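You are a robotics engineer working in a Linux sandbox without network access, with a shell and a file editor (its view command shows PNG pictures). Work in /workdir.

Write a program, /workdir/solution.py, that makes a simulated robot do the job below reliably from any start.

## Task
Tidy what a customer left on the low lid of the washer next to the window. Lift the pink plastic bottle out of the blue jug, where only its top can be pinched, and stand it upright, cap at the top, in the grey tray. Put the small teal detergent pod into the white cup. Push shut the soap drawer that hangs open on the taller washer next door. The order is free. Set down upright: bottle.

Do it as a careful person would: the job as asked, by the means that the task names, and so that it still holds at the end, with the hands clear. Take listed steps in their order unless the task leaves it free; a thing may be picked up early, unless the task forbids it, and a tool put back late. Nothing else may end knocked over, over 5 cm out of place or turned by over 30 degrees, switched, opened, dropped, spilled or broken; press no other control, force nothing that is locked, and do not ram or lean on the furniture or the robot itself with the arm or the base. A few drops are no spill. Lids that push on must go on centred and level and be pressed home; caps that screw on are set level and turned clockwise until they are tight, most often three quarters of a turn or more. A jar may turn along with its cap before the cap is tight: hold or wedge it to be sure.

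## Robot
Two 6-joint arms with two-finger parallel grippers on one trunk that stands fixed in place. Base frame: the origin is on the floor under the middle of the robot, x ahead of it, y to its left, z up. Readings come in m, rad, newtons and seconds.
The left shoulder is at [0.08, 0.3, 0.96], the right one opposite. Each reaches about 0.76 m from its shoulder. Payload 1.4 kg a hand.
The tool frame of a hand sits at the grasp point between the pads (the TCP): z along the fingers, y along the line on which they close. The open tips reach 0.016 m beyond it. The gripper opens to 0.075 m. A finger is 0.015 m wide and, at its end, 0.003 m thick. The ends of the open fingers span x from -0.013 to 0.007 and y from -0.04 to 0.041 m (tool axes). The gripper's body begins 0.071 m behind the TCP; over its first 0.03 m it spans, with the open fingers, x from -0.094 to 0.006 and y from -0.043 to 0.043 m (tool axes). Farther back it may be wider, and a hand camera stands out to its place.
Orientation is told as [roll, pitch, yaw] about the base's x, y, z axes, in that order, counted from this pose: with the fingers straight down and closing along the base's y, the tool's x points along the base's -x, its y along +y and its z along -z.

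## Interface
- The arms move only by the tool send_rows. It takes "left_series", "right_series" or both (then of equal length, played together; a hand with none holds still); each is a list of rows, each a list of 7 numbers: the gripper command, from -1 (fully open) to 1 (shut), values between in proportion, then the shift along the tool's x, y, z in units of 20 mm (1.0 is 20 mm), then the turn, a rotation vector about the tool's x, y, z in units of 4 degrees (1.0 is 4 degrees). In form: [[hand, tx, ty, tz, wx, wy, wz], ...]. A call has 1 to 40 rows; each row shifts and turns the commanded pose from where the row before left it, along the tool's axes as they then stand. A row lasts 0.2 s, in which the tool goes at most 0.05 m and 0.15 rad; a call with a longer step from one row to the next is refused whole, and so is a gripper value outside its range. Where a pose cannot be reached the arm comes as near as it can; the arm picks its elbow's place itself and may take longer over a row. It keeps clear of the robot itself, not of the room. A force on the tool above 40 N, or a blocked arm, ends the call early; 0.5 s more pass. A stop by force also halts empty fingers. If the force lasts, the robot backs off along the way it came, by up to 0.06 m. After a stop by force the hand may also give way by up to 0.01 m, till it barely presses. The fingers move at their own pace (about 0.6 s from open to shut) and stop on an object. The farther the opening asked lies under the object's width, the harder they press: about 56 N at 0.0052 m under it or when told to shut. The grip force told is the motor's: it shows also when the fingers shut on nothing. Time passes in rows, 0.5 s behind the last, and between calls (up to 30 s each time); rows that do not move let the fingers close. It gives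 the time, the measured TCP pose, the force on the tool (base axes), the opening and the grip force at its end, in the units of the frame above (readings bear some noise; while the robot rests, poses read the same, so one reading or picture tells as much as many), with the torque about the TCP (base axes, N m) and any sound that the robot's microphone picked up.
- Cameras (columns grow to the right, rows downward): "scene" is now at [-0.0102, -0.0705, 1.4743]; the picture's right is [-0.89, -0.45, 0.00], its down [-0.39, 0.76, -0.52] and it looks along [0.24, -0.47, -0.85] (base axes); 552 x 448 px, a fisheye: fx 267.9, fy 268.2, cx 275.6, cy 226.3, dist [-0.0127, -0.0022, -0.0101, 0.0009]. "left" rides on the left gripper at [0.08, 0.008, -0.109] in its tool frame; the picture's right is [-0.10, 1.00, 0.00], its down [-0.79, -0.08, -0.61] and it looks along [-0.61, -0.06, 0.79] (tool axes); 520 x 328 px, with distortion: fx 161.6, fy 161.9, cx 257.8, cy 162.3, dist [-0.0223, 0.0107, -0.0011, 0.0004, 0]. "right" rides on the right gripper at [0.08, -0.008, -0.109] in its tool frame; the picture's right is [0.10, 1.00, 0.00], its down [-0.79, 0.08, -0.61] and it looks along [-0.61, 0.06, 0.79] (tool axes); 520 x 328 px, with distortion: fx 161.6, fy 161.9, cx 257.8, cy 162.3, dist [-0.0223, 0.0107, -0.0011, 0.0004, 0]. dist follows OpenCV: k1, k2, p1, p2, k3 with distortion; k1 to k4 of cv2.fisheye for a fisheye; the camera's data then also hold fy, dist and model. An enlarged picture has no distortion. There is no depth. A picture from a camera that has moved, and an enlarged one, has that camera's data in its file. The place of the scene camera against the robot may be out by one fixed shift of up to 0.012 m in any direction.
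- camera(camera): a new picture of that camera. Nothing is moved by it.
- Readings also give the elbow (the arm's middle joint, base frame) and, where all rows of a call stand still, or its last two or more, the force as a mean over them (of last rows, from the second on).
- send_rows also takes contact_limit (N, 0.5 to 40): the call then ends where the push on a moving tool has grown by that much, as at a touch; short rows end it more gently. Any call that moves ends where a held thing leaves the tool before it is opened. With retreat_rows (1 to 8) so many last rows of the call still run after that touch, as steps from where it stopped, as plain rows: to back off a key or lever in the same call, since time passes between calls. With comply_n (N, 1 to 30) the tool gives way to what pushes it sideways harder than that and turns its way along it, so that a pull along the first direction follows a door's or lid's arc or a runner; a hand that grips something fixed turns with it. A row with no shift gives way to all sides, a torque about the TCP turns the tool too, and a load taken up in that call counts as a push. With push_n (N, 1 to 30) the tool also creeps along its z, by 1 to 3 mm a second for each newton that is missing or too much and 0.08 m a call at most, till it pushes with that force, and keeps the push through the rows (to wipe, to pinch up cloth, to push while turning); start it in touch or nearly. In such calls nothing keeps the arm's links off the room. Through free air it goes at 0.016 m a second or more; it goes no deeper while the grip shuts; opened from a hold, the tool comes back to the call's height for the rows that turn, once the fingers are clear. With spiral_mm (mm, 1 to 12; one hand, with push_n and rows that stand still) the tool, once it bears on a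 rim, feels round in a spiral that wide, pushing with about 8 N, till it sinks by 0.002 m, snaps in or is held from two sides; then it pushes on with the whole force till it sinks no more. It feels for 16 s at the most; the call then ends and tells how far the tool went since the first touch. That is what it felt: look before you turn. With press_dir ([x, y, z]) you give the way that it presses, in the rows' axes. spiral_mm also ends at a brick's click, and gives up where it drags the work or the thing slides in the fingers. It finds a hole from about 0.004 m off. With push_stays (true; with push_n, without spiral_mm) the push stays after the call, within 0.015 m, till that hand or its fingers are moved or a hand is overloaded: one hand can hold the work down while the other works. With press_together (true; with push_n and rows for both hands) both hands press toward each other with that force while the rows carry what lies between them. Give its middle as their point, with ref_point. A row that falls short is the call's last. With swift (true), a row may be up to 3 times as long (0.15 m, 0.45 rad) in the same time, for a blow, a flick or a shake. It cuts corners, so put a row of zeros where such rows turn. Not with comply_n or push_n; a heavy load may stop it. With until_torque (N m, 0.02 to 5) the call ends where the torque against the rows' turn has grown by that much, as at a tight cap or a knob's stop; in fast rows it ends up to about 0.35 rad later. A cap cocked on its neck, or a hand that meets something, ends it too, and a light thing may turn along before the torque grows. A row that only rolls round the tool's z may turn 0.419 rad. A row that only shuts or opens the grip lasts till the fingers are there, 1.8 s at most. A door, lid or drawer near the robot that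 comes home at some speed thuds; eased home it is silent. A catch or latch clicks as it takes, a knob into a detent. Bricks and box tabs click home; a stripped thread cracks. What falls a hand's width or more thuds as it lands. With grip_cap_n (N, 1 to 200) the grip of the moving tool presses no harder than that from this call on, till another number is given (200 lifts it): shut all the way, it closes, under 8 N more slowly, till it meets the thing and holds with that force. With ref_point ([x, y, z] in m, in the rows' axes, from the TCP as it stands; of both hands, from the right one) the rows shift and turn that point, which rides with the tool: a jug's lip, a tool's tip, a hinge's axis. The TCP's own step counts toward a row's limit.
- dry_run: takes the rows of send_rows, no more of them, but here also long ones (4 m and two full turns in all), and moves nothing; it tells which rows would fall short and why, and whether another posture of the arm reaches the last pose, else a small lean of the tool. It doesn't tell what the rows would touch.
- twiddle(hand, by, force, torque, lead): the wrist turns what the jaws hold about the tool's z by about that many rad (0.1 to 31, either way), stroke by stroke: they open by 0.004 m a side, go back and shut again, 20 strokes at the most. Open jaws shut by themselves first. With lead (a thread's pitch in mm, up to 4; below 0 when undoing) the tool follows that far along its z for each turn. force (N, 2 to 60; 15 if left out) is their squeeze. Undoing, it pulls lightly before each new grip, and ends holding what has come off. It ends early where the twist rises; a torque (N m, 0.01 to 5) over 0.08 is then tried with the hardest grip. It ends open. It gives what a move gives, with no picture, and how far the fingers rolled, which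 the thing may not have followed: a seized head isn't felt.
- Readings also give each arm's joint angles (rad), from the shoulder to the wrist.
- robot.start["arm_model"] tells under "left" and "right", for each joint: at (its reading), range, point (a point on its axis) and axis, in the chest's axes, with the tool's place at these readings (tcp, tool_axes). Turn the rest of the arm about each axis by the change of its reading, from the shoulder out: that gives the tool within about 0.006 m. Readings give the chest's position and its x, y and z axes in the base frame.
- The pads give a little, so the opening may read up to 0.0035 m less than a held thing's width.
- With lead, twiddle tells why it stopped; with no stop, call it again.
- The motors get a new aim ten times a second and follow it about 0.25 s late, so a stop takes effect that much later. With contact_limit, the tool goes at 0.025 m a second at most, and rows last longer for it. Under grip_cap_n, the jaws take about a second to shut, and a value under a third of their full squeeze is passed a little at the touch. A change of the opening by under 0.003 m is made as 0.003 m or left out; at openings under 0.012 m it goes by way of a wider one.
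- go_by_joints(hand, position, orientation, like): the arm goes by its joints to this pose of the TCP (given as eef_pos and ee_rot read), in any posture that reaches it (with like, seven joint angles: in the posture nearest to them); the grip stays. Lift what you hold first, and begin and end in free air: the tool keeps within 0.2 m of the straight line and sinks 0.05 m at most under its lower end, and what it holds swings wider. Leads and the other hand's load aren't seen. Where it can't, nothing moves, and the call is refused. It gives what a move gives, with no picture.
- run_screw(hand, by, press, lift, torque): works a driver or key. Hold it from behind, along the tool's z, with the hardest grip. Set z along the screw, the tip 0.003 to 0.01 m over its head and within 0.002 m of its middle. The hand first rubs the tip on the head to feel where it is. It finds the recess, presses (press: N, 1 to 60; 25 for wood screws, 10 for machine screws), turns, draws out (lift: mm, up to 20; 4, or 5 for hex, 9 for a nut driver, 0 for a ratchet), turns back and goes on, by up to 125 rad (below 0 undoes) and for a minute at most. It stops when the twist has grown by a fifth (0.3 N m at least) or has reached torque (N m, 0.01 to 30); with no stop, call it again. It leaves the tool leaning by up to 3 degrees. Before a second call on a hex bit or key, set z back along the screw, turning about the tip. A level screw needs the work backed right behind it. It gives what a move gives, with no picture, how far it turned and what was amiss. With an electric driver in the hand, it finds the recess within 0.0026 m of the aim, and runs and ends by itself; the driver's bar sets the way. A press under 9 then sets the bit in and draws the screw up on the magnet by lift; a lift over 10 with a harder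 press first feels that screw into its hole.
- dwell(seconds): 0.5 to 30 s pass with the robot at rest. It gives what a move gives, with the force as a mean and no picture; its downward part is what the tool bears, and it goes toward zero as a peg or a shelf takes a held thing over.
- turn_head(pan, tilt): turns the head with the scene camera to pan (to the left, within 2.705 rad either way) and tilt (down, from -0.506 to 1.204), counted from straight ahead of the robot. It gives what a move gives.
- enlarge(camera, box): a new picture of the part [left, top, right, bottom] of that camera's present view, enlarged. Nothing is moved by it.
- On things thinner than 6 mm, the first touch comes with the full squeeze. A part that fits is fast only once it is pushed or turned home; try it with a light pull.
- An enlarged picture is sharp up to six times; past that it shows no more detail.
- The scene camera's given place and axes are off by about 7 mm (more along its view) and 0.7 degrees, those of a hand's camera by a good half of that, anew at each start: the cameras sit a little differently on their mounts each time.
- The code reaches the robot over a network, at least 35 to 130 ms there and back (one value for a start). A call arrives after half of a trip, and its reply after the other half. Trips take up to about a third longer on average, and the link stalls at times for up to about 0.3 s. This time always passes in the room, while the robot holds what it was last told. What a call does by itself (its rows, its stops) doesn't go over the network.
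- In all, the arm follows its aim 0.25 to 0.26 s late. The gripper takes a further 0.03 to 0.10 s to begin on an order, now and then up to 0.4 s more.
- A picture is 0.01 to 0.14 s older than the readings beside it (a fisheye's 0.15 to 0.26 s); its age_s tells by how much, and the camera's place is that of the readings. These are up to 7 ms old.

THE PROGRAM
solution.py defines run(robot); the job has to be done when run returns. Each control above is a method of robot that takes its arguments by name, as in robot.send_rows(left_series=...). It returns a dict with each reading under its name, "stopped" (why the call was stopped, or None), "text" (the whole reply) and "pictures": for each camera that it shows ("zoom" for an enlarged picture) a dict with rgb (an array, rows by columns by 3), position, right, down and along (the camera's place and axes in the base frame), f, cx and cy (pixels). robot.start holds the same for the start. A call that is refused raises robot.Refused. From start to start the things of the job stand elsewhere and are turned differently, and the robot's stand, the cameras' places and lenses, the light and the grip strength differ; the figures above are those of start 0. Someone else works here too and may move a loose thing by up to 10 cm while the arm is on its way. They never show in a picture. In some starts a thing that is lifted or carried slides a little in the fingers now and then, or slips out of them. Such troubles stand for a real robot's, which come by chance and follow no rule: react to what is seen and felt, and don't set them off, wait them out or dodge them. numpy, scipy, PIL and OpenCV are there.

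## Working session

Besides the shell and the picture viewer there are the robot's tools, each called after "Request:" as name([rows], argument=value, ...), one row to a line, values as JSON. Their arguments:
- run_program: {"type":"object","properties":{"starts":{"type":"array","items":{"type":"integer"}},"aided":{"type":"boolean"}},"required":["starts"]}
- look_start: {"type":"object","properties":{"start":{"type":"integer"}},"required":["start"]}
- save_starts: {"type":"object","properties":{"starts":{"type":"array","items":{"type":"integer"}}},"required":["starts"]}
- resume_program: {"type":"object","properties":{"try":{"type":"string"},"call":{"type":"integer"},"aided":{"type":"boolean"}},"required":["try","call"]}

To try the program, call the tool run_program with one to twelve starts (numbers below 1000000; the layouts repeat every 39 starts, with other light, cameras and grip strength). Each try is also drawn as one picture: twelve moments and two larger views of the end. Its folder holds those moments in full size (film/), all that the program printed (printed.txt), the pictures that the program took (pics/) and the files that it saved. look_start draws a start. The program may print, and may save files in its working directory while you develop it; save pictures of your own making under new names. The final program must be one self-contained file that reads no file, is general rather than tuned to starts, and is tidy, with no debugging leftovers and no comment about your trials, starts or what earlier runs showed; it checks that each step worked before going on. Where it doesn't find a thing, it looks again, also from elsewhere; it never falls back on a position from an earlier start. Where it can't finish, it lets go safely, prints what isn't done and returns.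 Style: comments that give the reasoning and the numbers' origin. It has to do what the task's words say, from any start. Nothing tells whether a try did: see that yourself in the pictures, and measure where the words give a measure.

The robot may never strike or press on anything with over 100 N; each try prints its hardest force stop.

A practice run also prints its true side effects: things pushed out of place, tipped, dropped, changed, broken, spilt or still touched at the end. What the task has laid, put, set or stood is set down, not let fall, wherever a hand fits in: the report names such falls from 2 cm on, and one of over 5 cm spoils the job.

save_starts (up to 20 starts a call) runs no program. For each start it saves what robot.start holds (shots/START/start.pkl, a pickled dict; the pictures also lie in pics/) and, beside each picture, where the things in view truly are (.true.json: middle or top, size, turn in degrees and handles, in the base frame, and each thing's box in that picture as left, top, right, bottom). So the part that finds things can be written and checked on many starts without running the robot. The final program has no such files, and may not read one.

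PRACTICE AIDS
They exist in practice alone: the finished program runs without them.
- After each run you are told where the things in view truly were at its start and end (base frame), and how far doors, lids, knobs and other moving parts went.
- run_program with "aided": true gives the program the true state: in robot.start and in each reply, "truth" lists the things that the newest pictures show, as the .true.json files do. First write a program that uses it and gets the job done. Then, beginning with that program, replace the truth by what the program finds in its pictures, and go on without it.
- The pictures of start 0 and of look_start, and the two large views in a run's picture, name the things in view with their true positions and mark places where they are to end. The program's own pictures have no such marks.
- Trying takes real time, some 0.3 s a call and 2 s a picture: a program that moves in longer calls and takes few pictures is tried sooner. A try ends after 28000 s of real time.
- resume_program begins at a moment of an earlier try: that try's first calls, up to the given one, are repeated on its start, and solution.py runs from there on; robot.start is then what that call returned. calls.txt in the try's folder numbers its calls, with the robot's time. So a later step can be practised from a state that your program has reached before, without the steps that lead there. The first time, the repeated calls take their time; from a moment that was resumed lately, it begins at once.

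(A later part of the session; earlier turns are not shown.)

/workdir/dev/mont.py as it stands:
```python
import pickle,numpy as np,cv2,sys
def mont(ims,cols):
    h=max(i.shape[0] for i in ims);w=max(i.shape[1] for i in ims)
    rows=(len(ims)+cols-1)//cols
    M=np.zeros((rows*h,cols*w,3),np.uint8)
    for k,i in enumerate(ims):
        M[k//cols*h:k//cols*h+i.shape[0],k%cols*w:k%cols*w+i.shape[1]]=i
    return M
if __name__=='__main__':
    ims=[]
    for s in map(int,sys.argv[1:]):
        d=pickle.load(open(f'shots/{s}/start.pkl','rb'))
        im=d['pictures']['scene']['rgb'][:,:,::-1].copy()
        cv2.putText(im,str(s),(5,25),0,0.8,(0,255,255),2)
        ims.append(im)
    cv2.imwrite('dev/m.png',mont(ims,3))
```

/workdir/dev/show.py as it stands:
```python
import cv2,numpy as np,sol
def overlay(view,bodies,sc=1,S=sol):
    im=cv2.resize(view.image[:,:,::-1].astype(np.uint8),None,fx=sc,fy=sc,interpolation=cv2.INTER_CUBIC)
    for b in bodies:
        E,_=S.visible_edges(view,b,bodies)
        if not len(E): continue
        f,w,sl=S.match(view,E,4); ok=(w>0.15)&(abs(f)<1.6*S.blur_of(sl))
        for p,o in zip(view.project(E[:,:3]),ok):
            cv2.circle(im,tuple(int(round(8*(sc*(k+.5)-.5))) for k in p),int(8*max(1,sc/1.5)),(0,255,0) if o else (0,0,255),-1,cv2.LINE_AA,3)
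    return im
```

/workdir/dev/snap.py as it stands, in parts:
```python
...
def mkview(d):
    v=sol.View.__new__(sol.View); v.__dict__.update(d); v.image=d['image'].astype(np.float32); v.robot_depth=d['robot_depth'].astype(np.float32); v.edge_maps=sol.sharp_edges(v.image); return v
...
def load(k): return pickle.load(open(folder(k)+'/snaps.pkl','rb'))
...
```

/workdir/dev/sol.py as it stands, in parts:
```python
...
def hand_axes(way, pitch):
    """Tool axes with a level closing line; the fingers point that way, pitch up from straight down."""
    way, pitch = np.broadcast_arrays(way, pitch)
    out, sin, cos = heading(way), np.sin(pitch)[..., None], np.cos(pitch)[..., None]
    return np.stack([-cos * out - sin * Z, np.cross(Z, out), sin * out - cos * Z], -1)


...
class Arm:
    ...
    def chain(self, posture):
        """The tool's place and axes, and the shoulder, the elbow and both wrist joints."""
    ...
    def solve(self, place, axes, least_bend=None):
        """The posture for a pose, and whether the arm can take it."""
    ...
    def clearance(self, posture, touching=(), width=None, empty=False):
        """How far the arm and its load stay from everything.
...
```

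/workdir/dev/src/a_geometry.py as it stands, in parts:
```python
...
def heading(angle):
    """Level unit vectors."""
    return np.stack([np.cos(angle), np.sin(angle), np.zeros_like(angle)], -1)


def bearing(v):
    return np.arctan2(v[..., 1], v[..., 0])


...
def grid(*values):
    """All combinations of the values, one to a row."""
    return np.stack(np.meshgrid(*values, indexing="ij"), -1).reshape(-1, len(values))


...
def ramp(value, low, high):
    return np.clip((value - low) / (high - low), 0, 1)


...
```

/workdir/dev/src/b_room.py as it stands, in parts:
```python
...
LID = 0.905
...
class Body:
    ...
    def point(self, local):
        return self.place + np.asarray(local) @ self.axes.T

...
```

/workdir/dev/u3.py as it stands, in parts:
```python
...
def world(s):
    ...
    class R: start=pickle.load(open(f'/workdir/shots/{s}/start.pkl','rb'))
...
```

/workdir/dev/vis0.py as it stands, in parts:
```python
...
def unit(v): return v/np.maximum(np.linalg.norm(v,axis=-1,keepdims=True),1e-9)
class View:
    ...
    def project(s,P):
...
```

```bash
cd /workdir/dev; cut -c1-200 ../runs/012_start0/log.txt | sed -n '151,200p'; echo; grep -n -A22 '^111 ' ../runs/012_start11/log.txt | cut -c1-200 | head -50
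```

```text
114  217.9    search bottle ok 0.63 [0.092 0.171 0.909]
114  217.9    search_bottle  ok 0.63 [0.092 0.171 0.909]
114  217.9    search cup ok 0.73 [ 0.168 -0.289  0.905]
114  217.9    search pod ok 0.96 [ 0.122 -0.214  0.905]
114  217.9 #33 head draw 100/71 open -1; jug 100/99 e[-1  0  0]; tray 78/91 e[-1  1  0]; bott 59/89 e[-2 -1  0]; cup 76/79 e[-1 -1  0]; pod 95/92 e[ 1 -1  0]; wash 53/89
114  217.9 == put_pod_in_cup
115  223.7   grip right n1 at [-0.181 -0.174  1.01 ] p40 b1.97 err  lead [ 0 -1  0] F [2. 0. 2.] gap 0.0638 0.1
118  230.1   travel right n3 at [ 0.121 -0.211  0.994] p38 b0.92 err [1.9 0.1 0. ] lead [ 2 -1 -1] F [-5.  1. -2.] gap 0.0638 0.0
119  230.1 #34 head draw 100/72 open -1; jug 100/98 e[-1  0  0]; tray 78/92 e[-1  1  0]; bott 59/87 e[-2 -1  0]; wash 52/90
120  230.1 look right (0.008, 0.025, 'pod') 0.83 d [-0.6 -3.2  2.3] [ 0.2 -0.1 -0.4] off [ 0.5  0.7  0.2  0.7 -1.1 -0. ] [ 3 -3  2]
120  230.1 #35 right jug 25/87 e[-1  0  0]; cup 80/74 e[-1 -1  0]; pod 100/97 e[ 0 -1  0]; wash 10/98
124  235.9   glide right n4 at [ 0.118 -0.211  0.947] p35 b1.00 err [-0.1 -0.2 -1.4] lead [ 2 -1  0] F [-7.  2. -1.] gap 0.0638 0.0
125  235.9 look right (0.003, 0.01, 'pod') 0.89 d [-0.2  1.7 -0.5] [ 0.1 -0.1  0.2] off [ 0.5  0.7  0.2  0.6 -1.2  0.2] [ 2 -1  2]
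125  235.9 #36 right jug 22/43 e[-1  0  0]; cup 75/89 e[-1 -1  0]; pod 100/76 e[ 0 -1  0]; wash 9/100
127  238.4   glide right n2 at [ 0.118 -0.211  0.931] p34 b1.00 err [ 0.6 -0.   0.4] lead [ 1 -2 -6] F [-1.  1.  2.] gap 0.0638 0.1
128  238.4 look right (0.003, 0.01, 'pod') 0.81 d [-0.2 -0.2  3.5] [ 0.3  0.6 -0.9] off [ 0.6  0.7  0.2  1.4 -1.3 -0.4] [ 5 -2  6]
128  238.4 #37 right jug 17/64 e[-1  0  0]; cup 71/80 e[-1 -1  0]; pod 100/59 e[0 0 0]; wash 6/100
129  240.1   glide right n1 at [ 0.118 -0.211  0.925] p33 b1.05 err [ 0.3 -0.5  1. ] lead [ 0 -1 -7] F [ 2. -0.  4.] gap 0.0638 0.0
130  243.5   grip right n1 at [ 0.119 -0.212  0.925] p34 b1.05 err  lead [-1  0 -7] F [ 1. -0.  1.] gap 0.0282 2.4
131  244.7    text: stopped in row 1 (right hand): the held thing left the tool; the commanded pose is now the measured one
131  244.7   glide right n1 at [ 0.119 -0.211  0.925] p33 b1.05 err [ 0.7 -0.5 -5.7] lead [0 0 0] F [-1.  0. -2.] gap 0.0281 2.0
131  244.7 !! Trouble('the right arm was stopped: stopped in row 1 (right hand): the held thing left the tool; the commanded pose is now the measured one')
131  244.7 == recover
133  248.0   glide right n2 at [ 0.118 -0.21   0.996] p39 b0.97 err [0.3 1.  2.3] lead [ 0 -1  8] F [ 8. -4.  2.] gap 0.0279 2.0
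133  248.0 == put_down
134  252.6   travel right n1 at [-0.017 -0.162  1.   ] p36 b1.59 err [ 0.1 -0.7  3.9] lead [0 0 2] F [ 3. -2. -1.] gap 0.0279 2.1
135  252.6 #38 head draw 100/72 open -1; jug 100/99 e[-1  0  0]; tray 78/91 e[-1  1  0]; bott 59/89 e[-2 -1  0]; wash 53/90
136  252.6 look right (0.008, 0.025, None) 0.88 d [ 0.6  0.7 -3.5] [ 0.2 -0.8  0.2] off [ 0.1 -0.1  0.6  0.6 -0.9 -0.4] [ 7  0 -1] load [ 9.4  0.4 17.3] [-56.3  -0.4]
136  252.6 #39 right jug 62/87 e[-1  0  0]; tray 48/90 e[-1  1  0]; bott 34/80 e[-2 -1  0]; cup 81/72 e[-1 -1  0]; wash 27/97
141  259.5   glide right n5 at [ 0.018 -0.163  0.949] p36 b1.63 err [ 0.7  0.4 -0.1] lead [ 1 -1  6] F [-2.  0. -3.] gap 0.0279 1.7
142  259.5 look right (0.003, 0.01, None) 0.86 d [-0.2 -0.9 -0. ] [0.1 0.  0.2] off [ 0.  -0.1  0.6  0.6 -1.  -0.2] [ 7  0 -1] load [ 9.4  0.4 17.3] [-56.3  -0.4]
142  259.5 #40 right jug 53/84 e[-1  0  0]; tray 33/69 e[-1  1  0]; bott 14/59 e[-2 -1  0]; cup 59/91 e[-1 -1  0]; wash 21/95
144  262.2   glide right n2 at [ 0.031 -0.165  0.932] p36 b1.63 err [ 0.4 -0.2  1.1] lead [ 1  1 -4] F [ 2. -2.  1.] gap 0.0279 2.3
145  262.2 look right (0.003, 0.01, None) 0.88 d [ 0.2 -0.1 -0.2] [ 0.1 -0.1 -0. ] off [ 0.  -0.1  0.6  0.5 -1.  -0.2] [ 7  0 -1] load [ 9.4  0.4 17.3] [-56.3  -0.4]
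145  262.2 #41 right jug 55/84 e[-1  0  0]; tray 26/60 e[-1  1  0]; cup 59/91 e[-1 -1  0]; wash 19/94
146  263.9   glide right n1 at [ 0.034 -0.165  0.923] p36 b1.63 err [-1.2 -0.3 -0.1] lead [ 2  1 -4] F [ 1. -1.  2.] gap 0.0279 2.1
147  264.9   grip right n1 at [ 0.036 -0.165  0.924] p36 b1.63 err  lead [ 0  1 -4] F [-1. -2.  1.] gap 0.064 0.2
150  268.5   glide right n3 at [ 0.016 -0.163  0.95 ] p36 b1.62 err [-1.   0.4  0.7] lead [ 2 -2  8] F [ 0.  1. -3.] gap 0.064 0.0
151  270.8   glide right n1 at [-0.016 -0.162  0.998] p36 b1.57 err [ 1.6 -0.8  1.9] lead [ 0 -1  6] F [-2.  3. -4.] gap 0.064 0.1
152  273.6   travel right n1 at [-0.174 -0.174  1.01 ] p40 b1.98 err [ 2.1 -0.6  0.8] lead [-2  1 -1] F [ 3. -1.  3.] gap 0.064 0.0
153  273.6    search jug ok 1.04 [ 0.12  -0.063  0.905]
153  273.6    search tray ok 0.69 [0.082 0.147 0.905]
153  273.6    search bottle ok 0.65 [0.092 0.17  0.909]
153  273.6    search_bottle  ok 0.65 [0.092 0.17  0.909]
153  273.6    search cup ok 0.76 [ 0.169 -0.29   0.905]
153  273.6    search pod NONE 0.44 [ 0.041 -0.165  0.905]
153  273.6 #42 head draw 100/72 open -1; jug 100/99 e[-1  0  0]; tray 78/92 e[0 1 0]; bott 59/90 e[-2 -1  0]; cup 72/78 e[ 0 -2 -1]; wash 53/90
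153  273.6 == scout
153  273.6 == put_pod_in_cup
153  273.6 !! Trouble('not found: pod')

116:111  184.9    TRUTH cup [ 1. -4.  0.] 0
117:111  188.9   glide right n1 at [ 0.141 -0.12   0.923] p51 b0.29 err [1.1 0.8 0.6] lead [-1 -3 -8] F [-13.   0.  -2.] gap 0.0635 0.1
118-112  192.1    text: stopped in row 1 (right hand): the held thing left the tool; the commanded pose is now the measured one
119-112  192.1   grip right n1 at [ 0.144 -0.123  0.922] p52 b0.28 err  lead [0 0 0] F [1. 0. 1.] gap 0.0266 2.7
120-113  192.1    TRUTH pod [-10.  -1.   1.] None
121-116  195.4   glide right n4 at [ 0.132 -0.12   0.927] p51 b0.43 err [-1.1  0.6 -0.8] lead [ 3  1 13] F [-2. -1. -2.] gap 0.0266 2.7
122-117  196.7   glide right n1 at [ 0.117 -0.119  0.944] p51 b0.59 err [ 1.  -0.9  1.8] lead [ 2  2 11] F [16. -0.  1.] gap 0.0266 2.6
123-118  198.0   glide right n1 at [ 0.095 -0.114  0.959] p51 b0.76 err [0.3 0.7 0.2] lead [ 1  1 11] F [13. -1.  1.] gap 0.0266 2.7
124-119  199.4   glide right n1 at [ 0.073 -0.111  0.98 ] p51 b0.88 err [2.1 0.2 1.8] lead [-1  1  9] F [11.  0.  2.] gap 0.0266 2.4
125-121  203.1   travel right n2 at [ 0.112 -0.197  1.052] p60 b0.47 err [-1.2  0.8  3.1] lead [ 3 -2 -5] F [-5.  2. -0.] gap 0.0266 2.6
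126-122  203.1    search cup ok 0.63 [ 0.134 -0.205  0.905]
127-122  203.1 #32 head draw 82/78 open -1; jug 100/90 e[-2  1  0]; tray 75/87 e[-1  1  0]; cup 46/85 e[0 1 0]; bott 74/88 e[-2  1  0]; wash 50/94
128-123  203.1 look right (0.008, 0.025, 'cup') 0.98 d [-0.8  0.9 -1. ] [ 0.1 -0.2  0.2] off [ 0.4  0.6 -1.  -2.  -0.5 -2.1] [14 10 -2] load [11.8  0.8 11.7] [-38.4   0.1]
129-123  203.1 #33 right jug 42/91 e[-2  1  0]; cup 80/93 e[ 0  1 -1]; wash 27/99
130-124  205.3   glide right n1 at [ 0.123 -0.203  1.023] p60 b0.49 err [-0.5  0.4  0.1] lead [ 3 -2 -6] F [-1.  2.  1.] gap 0.0266 2.1
131-125  205.3 look right (0.003, 0.01, 'cup') 0.93 d [-0.2  0.1  0.3] [0.1 0.1 0.1] off [ 0.4  0.6 -0.9 -1.9 -0.6 -1.9] [14 10 -1] load [11.8  0.8 11.7] [-38.4   0.1]
132-125  205.3 #34 right jug 45/91 e[-2  1  0]; cup 88/85 e[-1  1 -1]; wash 23/98
133-132  211.2   glide right n7 at [ 0.127 -0.204  1.015] p60 b0.49 err [-0.2  0.2  2.6] lead [ 1 -1 12] F [ 5. -0. -0.] gap 0.0266 2.3
134-133  211.2 look right (0.003, 0.01, 'cup') 0.88 d [-0.3 -0.4 -0.8] [0.1 0.1 0.1] off [ 0.4  0.6 -0.9 -1.7 -0.7 -1.9] [14 10 -1] load [11.8  0.8 11.7] [-38.4   0.1]
135-133  211.2 #35 right jug 43/92 e[-2  1  0]; cup 90/73 e[-2  2  0]; wash 21/98
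136-135  213.3   glide right n2 at [ 0.129 -0.204  1.009] p60 b0.52 err [ 0.2 -0.   0.2] lead [ 1 -1  7] F [ 7. -0.  2.] gap 0.0266 2.7
137-136  214.7   grip right n1 at [ 0.129 -0.204  1.008] p60 b0.52 err  lead [ 1 -1  8] F [ 1.  1. -0.] gap 0.0645 0.0
138-138  216.6   glide right n2 at [ 0.122 -0.202  1.02 ] p60 b0.52 err [-0.4  1.4 -2.4] lead [-1  0 14] F [ 8. -1.  0.] gap 0.0645 0.1
139-139  218.0   glide right n1 at [ 0.111 -0.202  1.049] p60 b0.46 err [-0.7 -0.   0.2] lead [-2  0 14] F [-0. -1. -3.] gap 0.0645 0.1
```

View /workdir/runs/012_start0/film.png

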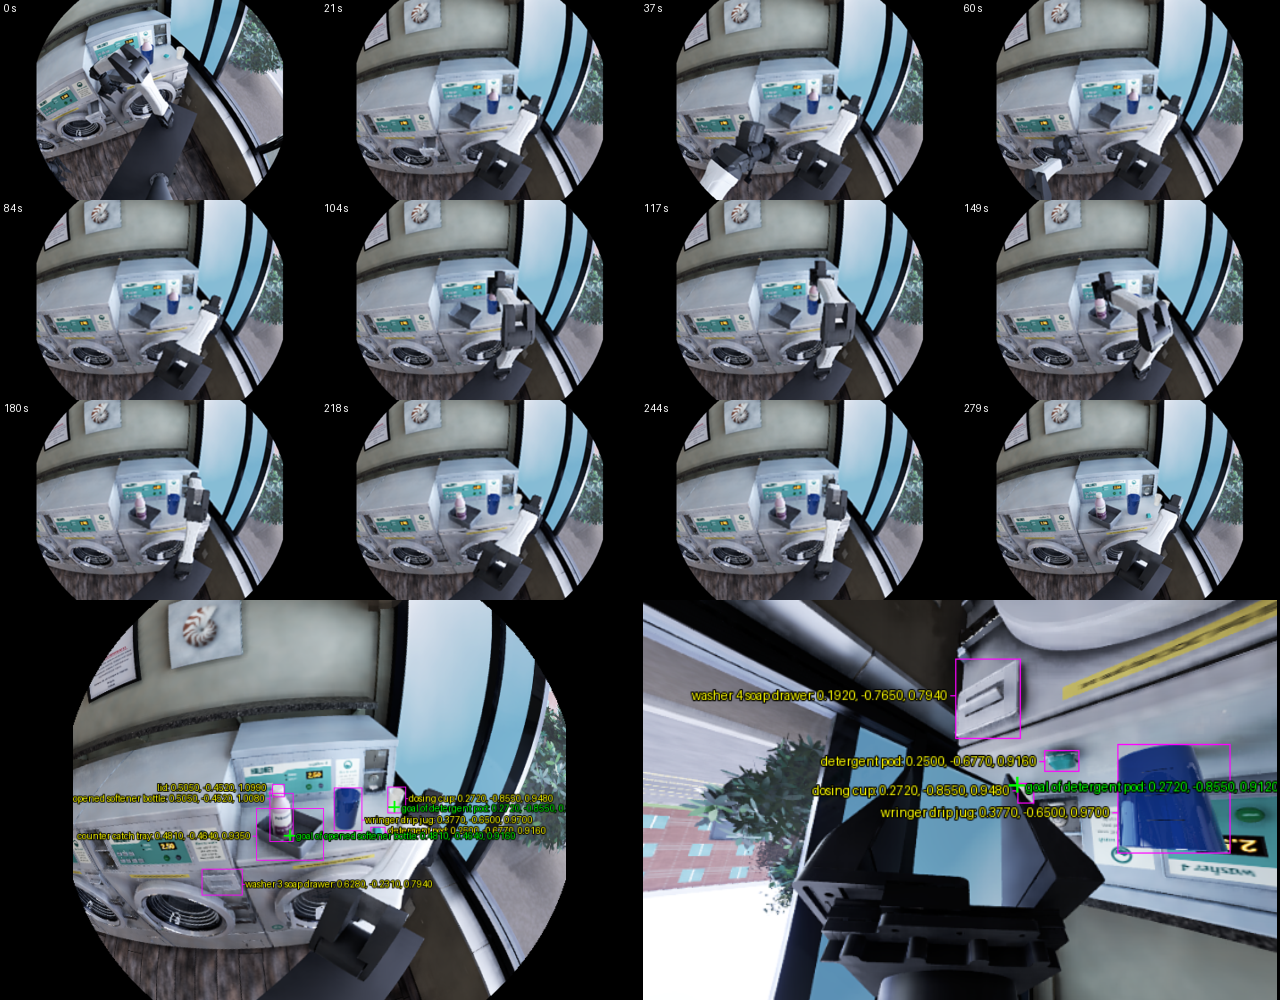

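```bash
cd /workdir/dev; cut -c1-200 ../runs/012_start11/log.txt | sed -n '100,115p;140,165p'; echo; grep -n -B14 -A3 'not found: bottle' ../runs/012_start18/log.txt | cut -c1-200
```

```text
 96  166.3 == put_pod_in_cup
 97  167.8   grip right n1 at [-0.29  -0.201  1.011] p40 b1.98 err  lead [-3  0 -4] F [1. 1. 2.] gap 0.0635 0.0
 99  174.5   travel right n2 at [ 0.105 -0.118  0.984] p54 b0.66 err [ 0.2 -0.6 -1.4] lead [  0   2 -10] F [9. 1. 4.] gap 0.0635 0.1
100  174.5 #26 head draw 82/77 open -1; jug 82/92 e[-1  2  0]; tray 75/81 e[-1  1  0]; pod 25/100 e[0 0 1]; bott 74/86 e[-2  1  0]; wash 48/94
101  174.5 look right (0.008, 0.025, 'pod') 0.87 d [ 2.7 -0.1  2.3] [-0.2 -0.5  0.3] off [ 0.4  0.9 -1.1 -1.9 -0.4 -2.3] [15  7  2]
101  174.5 #27 right jug 82/83 e[-1  2  0]; tray 8/75 e[-1  1  0]; cup 86/81 e[1 1 0]; pod 100/68 e[-1  0  0]; bott 29/58 e[-2  1  0]; wash 11/98
103  178.4   travel right n2 at [ 0.07  -0.112  0.981] p51 b0.89 err [0.5 0.5 2.3] lead [-2  2  6] F [ 8. -0.  1.] gap 0.0635 0.0
104  178.4 #28 head draw 82/78 open -1; jug 87/91 e[-1  2  0]; tray 75/89 e[-1  1  0]; bott 74/87 e[-2  1  0]; wash 49/94
105  178.4 look right (0.008, 0.025, 'pod') 0.86 d [-0.8 -0.4 -0.9] [ 0.2 -0.   0.1] off [ 0.3  0.9 -1.  -1.9 -0.5 -2.2] [14  7  1]
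105  178.4 #29 right jug 72/91 e[-1  2  0]; tray 25/71 e[-1  1  0]; cup 66/82 e[1 1 0]; pod 100/70 e[-1  1  0]; bott 33/81 e[-2  1  0]; wash 14/96
107  183.1   glide right n2 at [ 0.114 -0.118  0.943] p51 b0.62 err [-0.3  0.8  0.8] lead [ 0 -2 -8] F [-3.  0.  1.] gap 0.0635 0.0
108  183.1 look right (0.003, 0.01, 'pod') 0.82 d [-0.7  2.3  1.1] [-0.1  0.1 -0.2] off [ 0.5  0.8 -1.  -1.8 -0.5 -2.3] [14  8  2]
108  183.1 #30 right jug 67/92 e[-2  1  0]; tray 10/70 e[-1  1  0]; cup 51/65 e[1 1 0]; pod 100/69 e[-1  1  0]; bott 22/91 e[-2  1  0]; wash 11/94
109  184.9   glide right n1 at [ 0.131 -0.121  0.927] p51 b0.42 err [-0.7 -0.2 -0.3] lead [ 0 -2 -8] F [-7. -0. -1.] gap 0.0635 0.0
110  184.9 look right (0.003, 0.01, 'pod') 0.78 d [ 0.8  0.4 -0.1] [ 0. -0. -0.] off [ 0.5  0.8 -0.9 -1.8 -0.5 -2.3] [15  9  2]
110  184.9 #31 right jug 33/89 e[-2  1  0]; cup 54/65 e[1 1 0]; pod 100/75 e[0 1 0]; wash 7/79
140  218.0 look right () 0.97 d [-1.3 -0.3 -0.1] [ 0.2 -0.2  0. ] off [ 0.4  0.5 -1.  -1.9 -0.8 -1.8] [13 10 -3]
140  218.0 #36 right jug 43/100 e[-2  1  0]; cup 81/90 e[-3  2 -1]; wash 25/100
141  223.6   travel right n1 at [-0.288 -0.198  1.01 ] p41 b1.97 err [ 2.1 -0.2  2.9] lead [-2  0 -3] F [ 3. -1.  3.] gap 0.0645 0.1
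142  223.6    search pod NONE 0.13 [0.073 0.247 0.909]
142  223.6 #37 head draw 82/78 open -1; jug 100/91 e[-2  1  0]; tray 75/86 e[-1  1  0]; cup 100/88 e[-3  2 -1]; bott 74/86 e[-2  1  0]; wash 50/94
142  223.6    shows_pod (np.False_, np.float64(0.023096146993339062))
142  223.6    shows_pod (np.False_, np.float64(0.01147549092711415))
143  223.6    search pod NONE 0.12 [0.074 0.247 0.909]
143  223.6 #38 head draw 82/77 open -1; jug 100/89 e[-2  1  0]; tray 75/83 e[-1  1  0]; cup 100/87 e[-3  2 -1]; bott 74/86 e[-2  1  0]; wash 50/94
143  223.6 == scout
143  223.6 == put_pod_in_cup
143  223.6 !! Trouble('not found: pod')
143  223.6 == recover
144  223.6    search jug ok 0.94 [ 0.122 -0.01   0.905]
144  223.6    search tray ok 0.62 [0.163 0.193 0.905]
144  223.6    search bottle ok 0.65 [0.154 0.162 0.909]
144  223.6    search_bottle  ok 0.65 [0.154 0.162 0.909]
144  223.6    search cup ok 0.77 [ 0.134 -0.205  0.905]
144  223.6    search pod NONE 0.17 [0.07  0.245 0.909]
144  223.6 #39 head draw 82/78 open -1; jug 100/90 e[0 1 0]; tray 76/86 e[0 1 0]; bott 74/92 e[-1 -1  0]; cup 100/86 e[0 1 0]; wash 50/94
144  223.6 == scout
144  223.6 == put_pod_in_cup
144  223.6 !! Trouble('not found: pod')
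144  223.6 == recover
145  223.6    search jug ok 0.94 [ 0.122 -0.009  0.905]
145  223.6    search tray ok 0.63 [0.163 0.193 0.905]

76- 87  141.3   glide right n2 at [ 0.106 -0.207  1.021] p59 b0.54 err [-1.2 -0.1 -3.1] lead [ 0 -1 17] F [-4.  0. -3.] gap 0.0642 0.1
77- 88  142.8   glide right n1 at [ 0.096 -0.206  1.052] p60 b0.50 err [ 0.2 -0.4  1.7] lead [-1  0 15] F [-2. -0. -3.] gap 0.0642 0.0
78- 89  142.8 look right () 0.85 d [ 0.2 -1.  -0.9] [0.1 0.  0.1] off [-0.1  0.2  0.1  1.2  0.3  6.3] [6 8 0]
79- 89  142.8 #18 right jug 37/76 e[-2  0  0]; cup 80/81 e[-1  1  0]; bott 33/72 e[-2  0  1]; wash 20/100
80- 90  148.9   travel right n1 at [-0.302 -0.228  1.012] p40 b1.97 err [1.3 0.5 1.6] lead [-1  0 -2] F [-1. -0. -1.] gap 0.0642 0.2
81- 91  148.9    search_bottle  ok 0.51 [ 0.121 -0.039  0.909]
82- 91  148.9    search pod NONE 0.17 [0.123 0.11  0.909]
83- 91  148.9 #19 head draw 88/78 open -1; jug 83/98 e[-2  0  0]; tray 100/87 e[-1  1  0]; cup 100/84 e[-1  1  0]; bott 26/45 e[-2  0  1]; wash 51/93
84- 91  148.9    shows_pod (np.True_, np.float64(0.05317365564405918))
85- 91  148.9    shows_pod (np.True_, np.float64(0.07037840774282814))
86- 92  148.9    search_bottle  ok 0.48 [ 0.121 -0.039  0.909]
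87- 92  148.9 #20 head draw 88/79 open -1; jug 83/98 e[-2  0  0]; tray 100/89 e[-1  1  0]; cup 100/85 e[-1  1  0]; bott 26/43 e[-2  0  1]; wash 51/93
88- 92  148.9 == scout
89- 92  148.9 == move_bottle
90: 92  148.9 !! Trouble('not found: bottle')
91- 92  148.9 == recover
92- 93  148.9    search jug ok 0.75 [ 0.121 -0.039  0.905]
93- 93  148.9    search tray ok 0.88 [0.159 0.203 0.905]
```

```bash
cd /workdir/dev; cat snap.py; cat fake.py; cat u3.py u4.py ed.py
```

```text
import pickle,glob,sys,cv2,numpy as np,sol
from show import overlay
from mont import mont
def folder(k): return sorted(glob.glob(f'/workdir/runs/{k}*' if '_' in k else f'/workdir/runs/*_start{k}'))[-1]
def mkview(d):
    v=sol.View.__new__(sol.View); v.__dict__.update(d); v.image=d['image'].astype(np.float32); v.robot_depth=d['robot_depth'].astype(np.float32); v.edge_maps=sol.sharp_edges(v.image); return v
def mkbodies(l): return [sol.Body(*b) for b in l]
def load(k): return pickle.load(open(folder(k)+'/snaps.pkl','rb'))
if __name__=='__main__':
    cols=int(sys.argv[1]); sc=float(sys.argv[2]); ims=[]
    for a in sys.argv[3:]:
        k,idx=a.split(':'); S=load(k)
        for i in idx.split(','):
            raw=i.endswith('r'); i=int(i.rstrip('r')); s=S[i]; v=mkview(s['view'])
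            im=overlay(v,[] if raw else mkbodies(s['bodies'])+[sol.WASHERS],sc)
            if not raw:
                m=cv2.resize((v.robot_depth<8).astype(np.uint8),im.shape[1::-1],interpolation=cv2.INTER_NEAREST); cv2.drawContours(im,cv2.findContours(m,cv2.RETR_LIST,cv2.CHAIN_APPROX_SIMPLE)[0],-1,(0,255,255),1)
            if s['tag']=='head': im=im[int(70*sc):int(440*sc)]
            cv2.putText(im,f'{k}:{i}',(3,14),0,0.5,(0,255,255),1); ims.append(im)
    cv2.imwrite('/workdir/dev/m.png',mont(ims,cols))
import sys,time,pickle,io,contextlib,numpy as np,sol
from sol import *
from u3 import world
from kin import rot_of,DOWN
class Fake:
    Refused=RuntimeError
    def __init__(s,n):
        s.start=pickle.load(open(f'/workdir/shots/{n}/start.pkl','rb')); s.st={k:v for k,v in s.start.items() if k!='pictures'}; s.t=0; s.n=0; s.low=(1,''); s.job=None; s.tilt=0
    def send_rows(s,**k):
        h='left' if 'left_series' in k else 'right'; p=np.array(s.st[h+'_eef_pos']); R=rot_of(s.st[h+'_ee_rot']); rows=k[h+'_series']; assert 1<=len(rows)<=40
        arm=[a for a in s.job.arms if a.side==h][0]; caller=[f.name for f in __import__('traceback').extract_stack()]
        for r in rows:
            assert np.linalg.norm(r[1:4])*.02<=.05 and np.radians(4*np.linalg.norm(r[4:]))<=.15 and -1<=r[0]<=1,r
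            p=p+R@r[1:4]*.02; R=R@turn(np.radians(4*np.array(r[4:])))
            if 'travel' in caller:
                q=arm.solve(arm.base.point(p),arm.base.axes@R,0)[0]; s.low=min(s.low,(float(arm.clearance(q)),h+' '+caller[caller.index('travel')-1]+(' '+arm.load.name if arm.load else '')))
            if arm.load and arm.load.name=='bottle': s.tilt=max(s.tilt,np.degrees(np.arccos(min(1,(R@arm.load.axes)[2,2]))))
        w=(1-rows[-1][0])/2*.075
        if w<.03:
            w=0
            P=arm.base.point(p)
            for n,z,g in(('pod',.01,.028),('bottle',.19,.035)):
                b=s.job.things.get(n)
                if (b and np.linalg.norm(b.point(z*Z)-P)<.02) or (arm.load and arm.load.name==n): w=g
        s.st.update({h+'_eef_pos':p,h+'_ee_rot':Rotation.from_matrix(R@DOWN).as_euler('xyz'),h+'_grip_width':w,h+'_finger_force':3 if .02<w<.04 else 0}); s.t+=.2*len(rows)+.5; s.n+=1
        return dict(s.st,stopped=None,text='',heard='click')
    def camera(s,**k): pass
def trial(n):
    th,arms=world(n); r=Fake(n)
    th.setdefault('pod',Body('pod',[0.03,th['jug'].place[1]-0.09,LID]))
    class J(Job):
        def find_washers(s): return arms[0].base
        def survey(s): return None,[]
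        def head_look(s,*a): return None
        def review(s,*a): return []
        def scout(s): pass
        def look(s,*a,**k): return True
        def measure_lens(s,arm): arm.lens_shift=np.zeros(3)
        def release(s,arm,w):
            b=Job.release(s,arm,w)
            if b.name=='pod' and b.place[2]<0.93: s.things['pod']=Body('pod',[*b.place[:2],LID],b.axes)
            return b
        def recover(s): raise SystemExit
    sol.shows_pod=lambda *a:True
    sol.search_drawer=lambda v:Body('drawer',DRAWER_SHUT) if j.things['drawer'].place[0]>-0.04 else j.things['drawer']
    j=J(r); r.job=j; j.things.update(th); t=time.time(); o=io.StringIO()
    with contextlib.redirect_stdout(o):
        try: print(j.work())
        except SystemExit: pass
    return '%2d %3.0fs %3d calls cpu %2.0f low %.3f %-22s tilt %2.0f'%(n,r.t,r.n,time.time()-t,*r.low,r.tilt)+' '+o.getvalue().replace('\n','; ')
if __name__=='__main__':
    from multiprocessing import Pool
    for l in Pool(2).imap(trial,[int(a) for a in sys.argv[1:]] or range(39)): print(l)
import pickle,time,sys,numpy as np,sol
from sol import *
from truth import truth,frame
np.set_printoptions(precision=3,suppress=True,linewidth=200)
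def world(s):
    T=truth(s); Rw,o=frame(T)
    class R: start=pickle.load(open(f'/workdir/shots/{s}/start.pkl','rb'))
    base=Body('base',-Rw.T@o,Rw.T); th={}
    for n in('jug','bottle','cup','tray','pod'):
        if n in T:
            p=Rw.T@(T[n]['centre']-o); p[2]=LID+(0.004 if n=='bottle' else 0)
            th[n]=Body(n,p,Rw.T@turn(np.radians(T[n].get('yaw',0))*Z))
    th.setdefault('jug',Body('jug',th['bottle'].place-0.004*Z)); th['drawer']=Body('drawer',DRAWER_SHUT-0.1*X)
    return th,[Arm(R,h,base,th) for h in('left','right')]
def desc(arm,p,k=4):
    if p.places is None: return '    --     '
    A=p.axes[k]; return '%2.0f/p%3.0f/s%3.0f'%(p.worth*1e3,np.degrees(np.arccos(-A[2,2])),np.degrees(bearing(np.cross(A[:,1],Z))-arm.way_to(p.places[k])))
if __name__=='__main__':
  for s in range(39):
    th,(L,R)=world(s); t=time.time(); o=[f'{s:2d} push',desc(L,plan_push(L),0),desc(R,plan_push(R),0)]
    th['drawer'].place=DRAWER_SHUT.copy()
    if 'pod' in th: o+=['pod',desc(R,plan_pod_grasp(R))]; th.pop('pod')
    else: o+=['pod     ??     ']
    o+=['cup',desc(R,plan_pod_release(R,POD_PAD)),'bottle']
    best=-1
    for a in(L,R):
        p=plan_bottle(a,*tray_spots(th)); o+=[desc(a,p)]; best=max(best,p.worth)
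        if p.places is not None: o+=['d%.0f'%(1e3*(th['bottle'].point(0.19*Z)-p.places[4])@p.axes[4][:,2])]
    if best<0.012:
        p=plan_bottle(R,*handover_spots(th,L)); o+=['relay',desc(R,p)]
    print(*o,'%.1fs'%(time.time()-t))
import pickle,time,glob,cv2,numpy as np,sol
from sol import *
from truth import frame
from mont import mont
import snap
def cases():
    for f in sorted(glob.glob('../runs/005_start*/out.pkl')):
        out=pickle.load(open(f,'rb')); T=out[-1]['T']; Rw,o=frame(T); P={e['tag']:e['pic'] for e in out}
        base=locate_robot(P['scene']); v=head_view(P['lid'],base); align(v,[WASHERS],0.012,0.012)
        yield f,v,T,(Rw,o)
    s=snap.load('008_start25')[0]; yield '008',snap.mkview(s['view']),s['T'],s['F']
def true_body(n,T,F):
    p=F[0].T@(np.array(T[n]['centre'])-F[1]); p[2]=LID
    return Body(n,p,turn((np.radians(T[n].get('yaw',0))-bearing(F[0][:,0]))*Z))
if __name__=='__main__':
  ims=[]
  for f,v,T,F in cases():
    b=true_body('tray',T,F); print(T['tray'])
    c=v.project(b.point([0,0,0.03])).astype(int); x0,y0=max(c[0]-85,0),max(c[1]-75,0)
    im=cv2.resize(v.image[y0:y0+150,x0:x0+170,::-1].astype(np.uint8),None,fx=3,fy=3,interpolation=cv2.INTER_CUBIC)
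    for p in v.project(b.point(grid([-.075,.075],[-.095,.095],[0,.06]))):
        cv2.circle(im,tuple(np.round(3*(p-[x0,y0]+.5)-.5).astype(int).tolist()),2,(0,0,255),-1)
    ims.append(im)
  cv2.imwrite('m.png',mont(ims,3))
def sub(p,*pairs):
    p='/workdir/dev/'+p; s=open(p).read()
    for a,b in zip(pairs[::2],pairs[1::2]):
        if isinstance(a,tuple):
            i=s.index(a[0]); j=s.index(a[1],i) if a[1] else len(s); s=s[:i]+b+s[j:]
        else:
            assert a in s,a
            s=s.replace(a,b)
    open(p,'w').write(s)
```

```bash
cd /workdir/dev; cat > v1.py <<'E'
from u3 import *
import snap
for s in (0,1,16,23,24,11):
    th,(L,R)=world(s); arm=R; base=R.base; head=base.point(R.robot.start['pictures']['scene']['position'])
    way = bearing(base.axes[:, 0]) + arm.sign * np.arange(0, 2.45, 0.3)
    places = arm.pivot + 0.25 * heading(way) + 0.05 * Z
    axes = hand_axes(way, 0.7)
    postures = arm.solve(places, axes)[0]
    sights = np.vstack([grid([0, 0.15], np.linspace(-0.33, 0.33, 8), [LID]),grid([-0.14, 0], [0.36, 0.48, 0.6], [0.75, 0.9])])
    rays = unit(sights - head)
    parts = np.concatenate([arm.chain(postures)[2], places[:, None]], 1) - head
    passing = np.linalg.norm(np.cross(parts[:, :, None], rays), axis=-1).min(1)
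    print(s,'pivot',R.pivot,L.pivot,'head',head); print('  hid',ramp(-passing, -0.14, -0.06).mean(1)); print('  clr',arm.clearance(postures))
for k in('012_start4','012_start8'):
    S=snap.load(k); P=np.array([[0.1,0.2,LID],[0.1,-0.2,LID]]); ref=None
    for i,s in enumerate(S):
        if s['tag']=='head':
            v=snap.mkview(s['view']); p=v.project(P); ref=p if ref is None else ref
            print(k,i,(p-ref).ravel().round(1),v.place,v.focal[0].round())
E
python v1.py
```

```text
0 pivot [-0.347  0.006  0.96 ] [-0.727  0.47   0.96 ] head [-0.547  0.139  1.474]
  hid [0.385 0.347 0.321 0.287 0.238 0.21  0.236 0.3   0.337]
  clr [0.094 0.084 0.086 0.119 0.124 0.124 0.124 0.115 0.115]
1 pivot [-0.353 -0.042  0.96 ] [-0.751  0.408  0.96 ] head [-0.533  0.106  1.499]
  hid [0.374 0.355 0.322 0.264 0.2   0.141 0.108 0.121 0.178]
  clr [0.124 0.124 0.123 0.123 0.124 0.123 0.083 0.067 0.067]
16 pivot [-0.376 -0.166  0.96 ] [-0.753  0.301  0.96 ] head [-0.58  -0.014  1.465]
  hid [0.355 0.3   0.234 0.161 0.09  0.058 0.082 0.169 0.248]
  clr [ 0.099  0.124  0.124  0.123  0.05  -0.009 -0.045 -0.057 -0.057]
23 pivot [-0.354 -0.049  0.96 ] [-0.727  0.422  0.96 ] head [-0.52   0.109  1.512]
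  hid [0.37  0.352 0.309 0.244 0.172 0.111 0.069 0.074 0.136]
  clr [0.123 0.121 0.124 0.124 0.124 0.107 0.071 0.06  0.06 ]
24 pivot [-0.35  -0.068  0.96 ] [-0.75  0.38  0.96] head [-0.541  0.06   1.489]
  hid [0.368 0.345 0.309 0.254 0.192 0.144 0.129 0.161 0.22 ]
  clr [0.124 0.124 0.121 0.121 0.124 0.098 0.057 0.041 0.041]
11 pivot [-0.515 -0.123  0.96 ] [-0.473  0.476  0.96 ] head [-0.509  0.206  1.492]
  hid [0.012 0.    0.    0.    0.    0.    0.    0.    0.   ]
  clr [ 0.124  0.124  0.062  0.013 -0.012 -0.011 -0.012  0.013  0.061]
012_start4 0 [0. 0. 0. 0.] [-0.502  0.118  1.488] 471.0
012_start4 3 [-0.2  0.1 -0.3  0. ] [-0.502  0.118  1.488] 471.0
012_start4 7 [ 1.3 -0.7  1.3 -0.3] [-0.503  0.118  1.488] 471.0
012_start4 10 [ 1.  -0.6  1.1 -0.3] [-0.503  0.118  1.488] 471.0
012_start4 14 [ 1.  -0.6  1.  -0.3] [-0.503  0.118  1.488] 471.0
012_start4 19 [ 1.  -0.6  1.  -0.3] [-0.503  0.118  1.488] 471.0
012_start4 20 [ 1.  -0.6  1.  -0.3] [-0.503  0.118  1.488] 471.0
012_start4 21 [ 1.  -0.6  1.  -0.2] [-0.503  0.117  1.488] 471.0
012_start4 26 [ 1.  -0.6  1.  -0.2] [-0.503  0.118  1.488] 471.0
012_start4 27 [ 1.  -0.6  1.  -0.1] [-0.503  0.118  1.488] 471.0
012_start4 29 [ 1.  -0.6  1.  -0.1] [-0.503  0.118  1.488] 471.0
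012_start4 31 [ 1.  -0.6  1.  -0.3] [-0.502  0.117  1.489] 471.0
012_start4 33 [ 1.1 -0.6  1.  -0.3] [-0.502  0.118  1.489] 471.0
012_start4 35 [ 1.  -0.6  1.  -0.3] [-0.503  0.117  1.488] 471.0
012_start8 0 [0. 0. 0. 0.] [-0.546  0.191  1.513] 471.0
012_start8 3 [-0.2  0.1 -0.2  0. ] [-0.546  0.19   1.513] 471.0
012_start8 7 [0.1 1.2 0.2 1.2] [-0.546  0.19   1.513] 471.0
012_start8 10 [-0.2  1.4 -0.1  1.3] [-0.546  0.191  1.513] 471.0
012_start8 14 [-0.2  1.3 -0.1  1.3] [-0.546  0.19   1.513] 471.0
012_start8 19 [-0.2  1.4 -0.1  1.3] [-0.546  0.19   1.513] 471.0
012_start8 20 [-0.2  1.3 -0.1  1.3] [-0.546  0.19   1.513] 471.0
012_start8 21 [-0.1  1.3 -0.1  1.2] [-0.546  0.191  1.513] 471.0
012_start8 26 [4.  0.6 3.2 0.8] [-0.546  0.199  1.514] 471.0
012_start8 27 [ 2.6  0.2 -0.1 -0.5] [-0.552  0.202  1.516] 471.0
012_start8 29 [ 2.6  0.2 -0.1 -0.5] [-0.552  0.202  1.516] 471.0
012_start8 31 [ 2.5  0.1 -0.5 -0.3] [-0.551  0.205  1.518] 471.0
012_start8 33 [ 2.4  0.1 -0.5 -0.3] [-0.55   0.205  1.518] 471.0
012_start8 35 [-0.2  1.4 -0.1  1.3] [-0.545  0.191  1.513] 471.0
```

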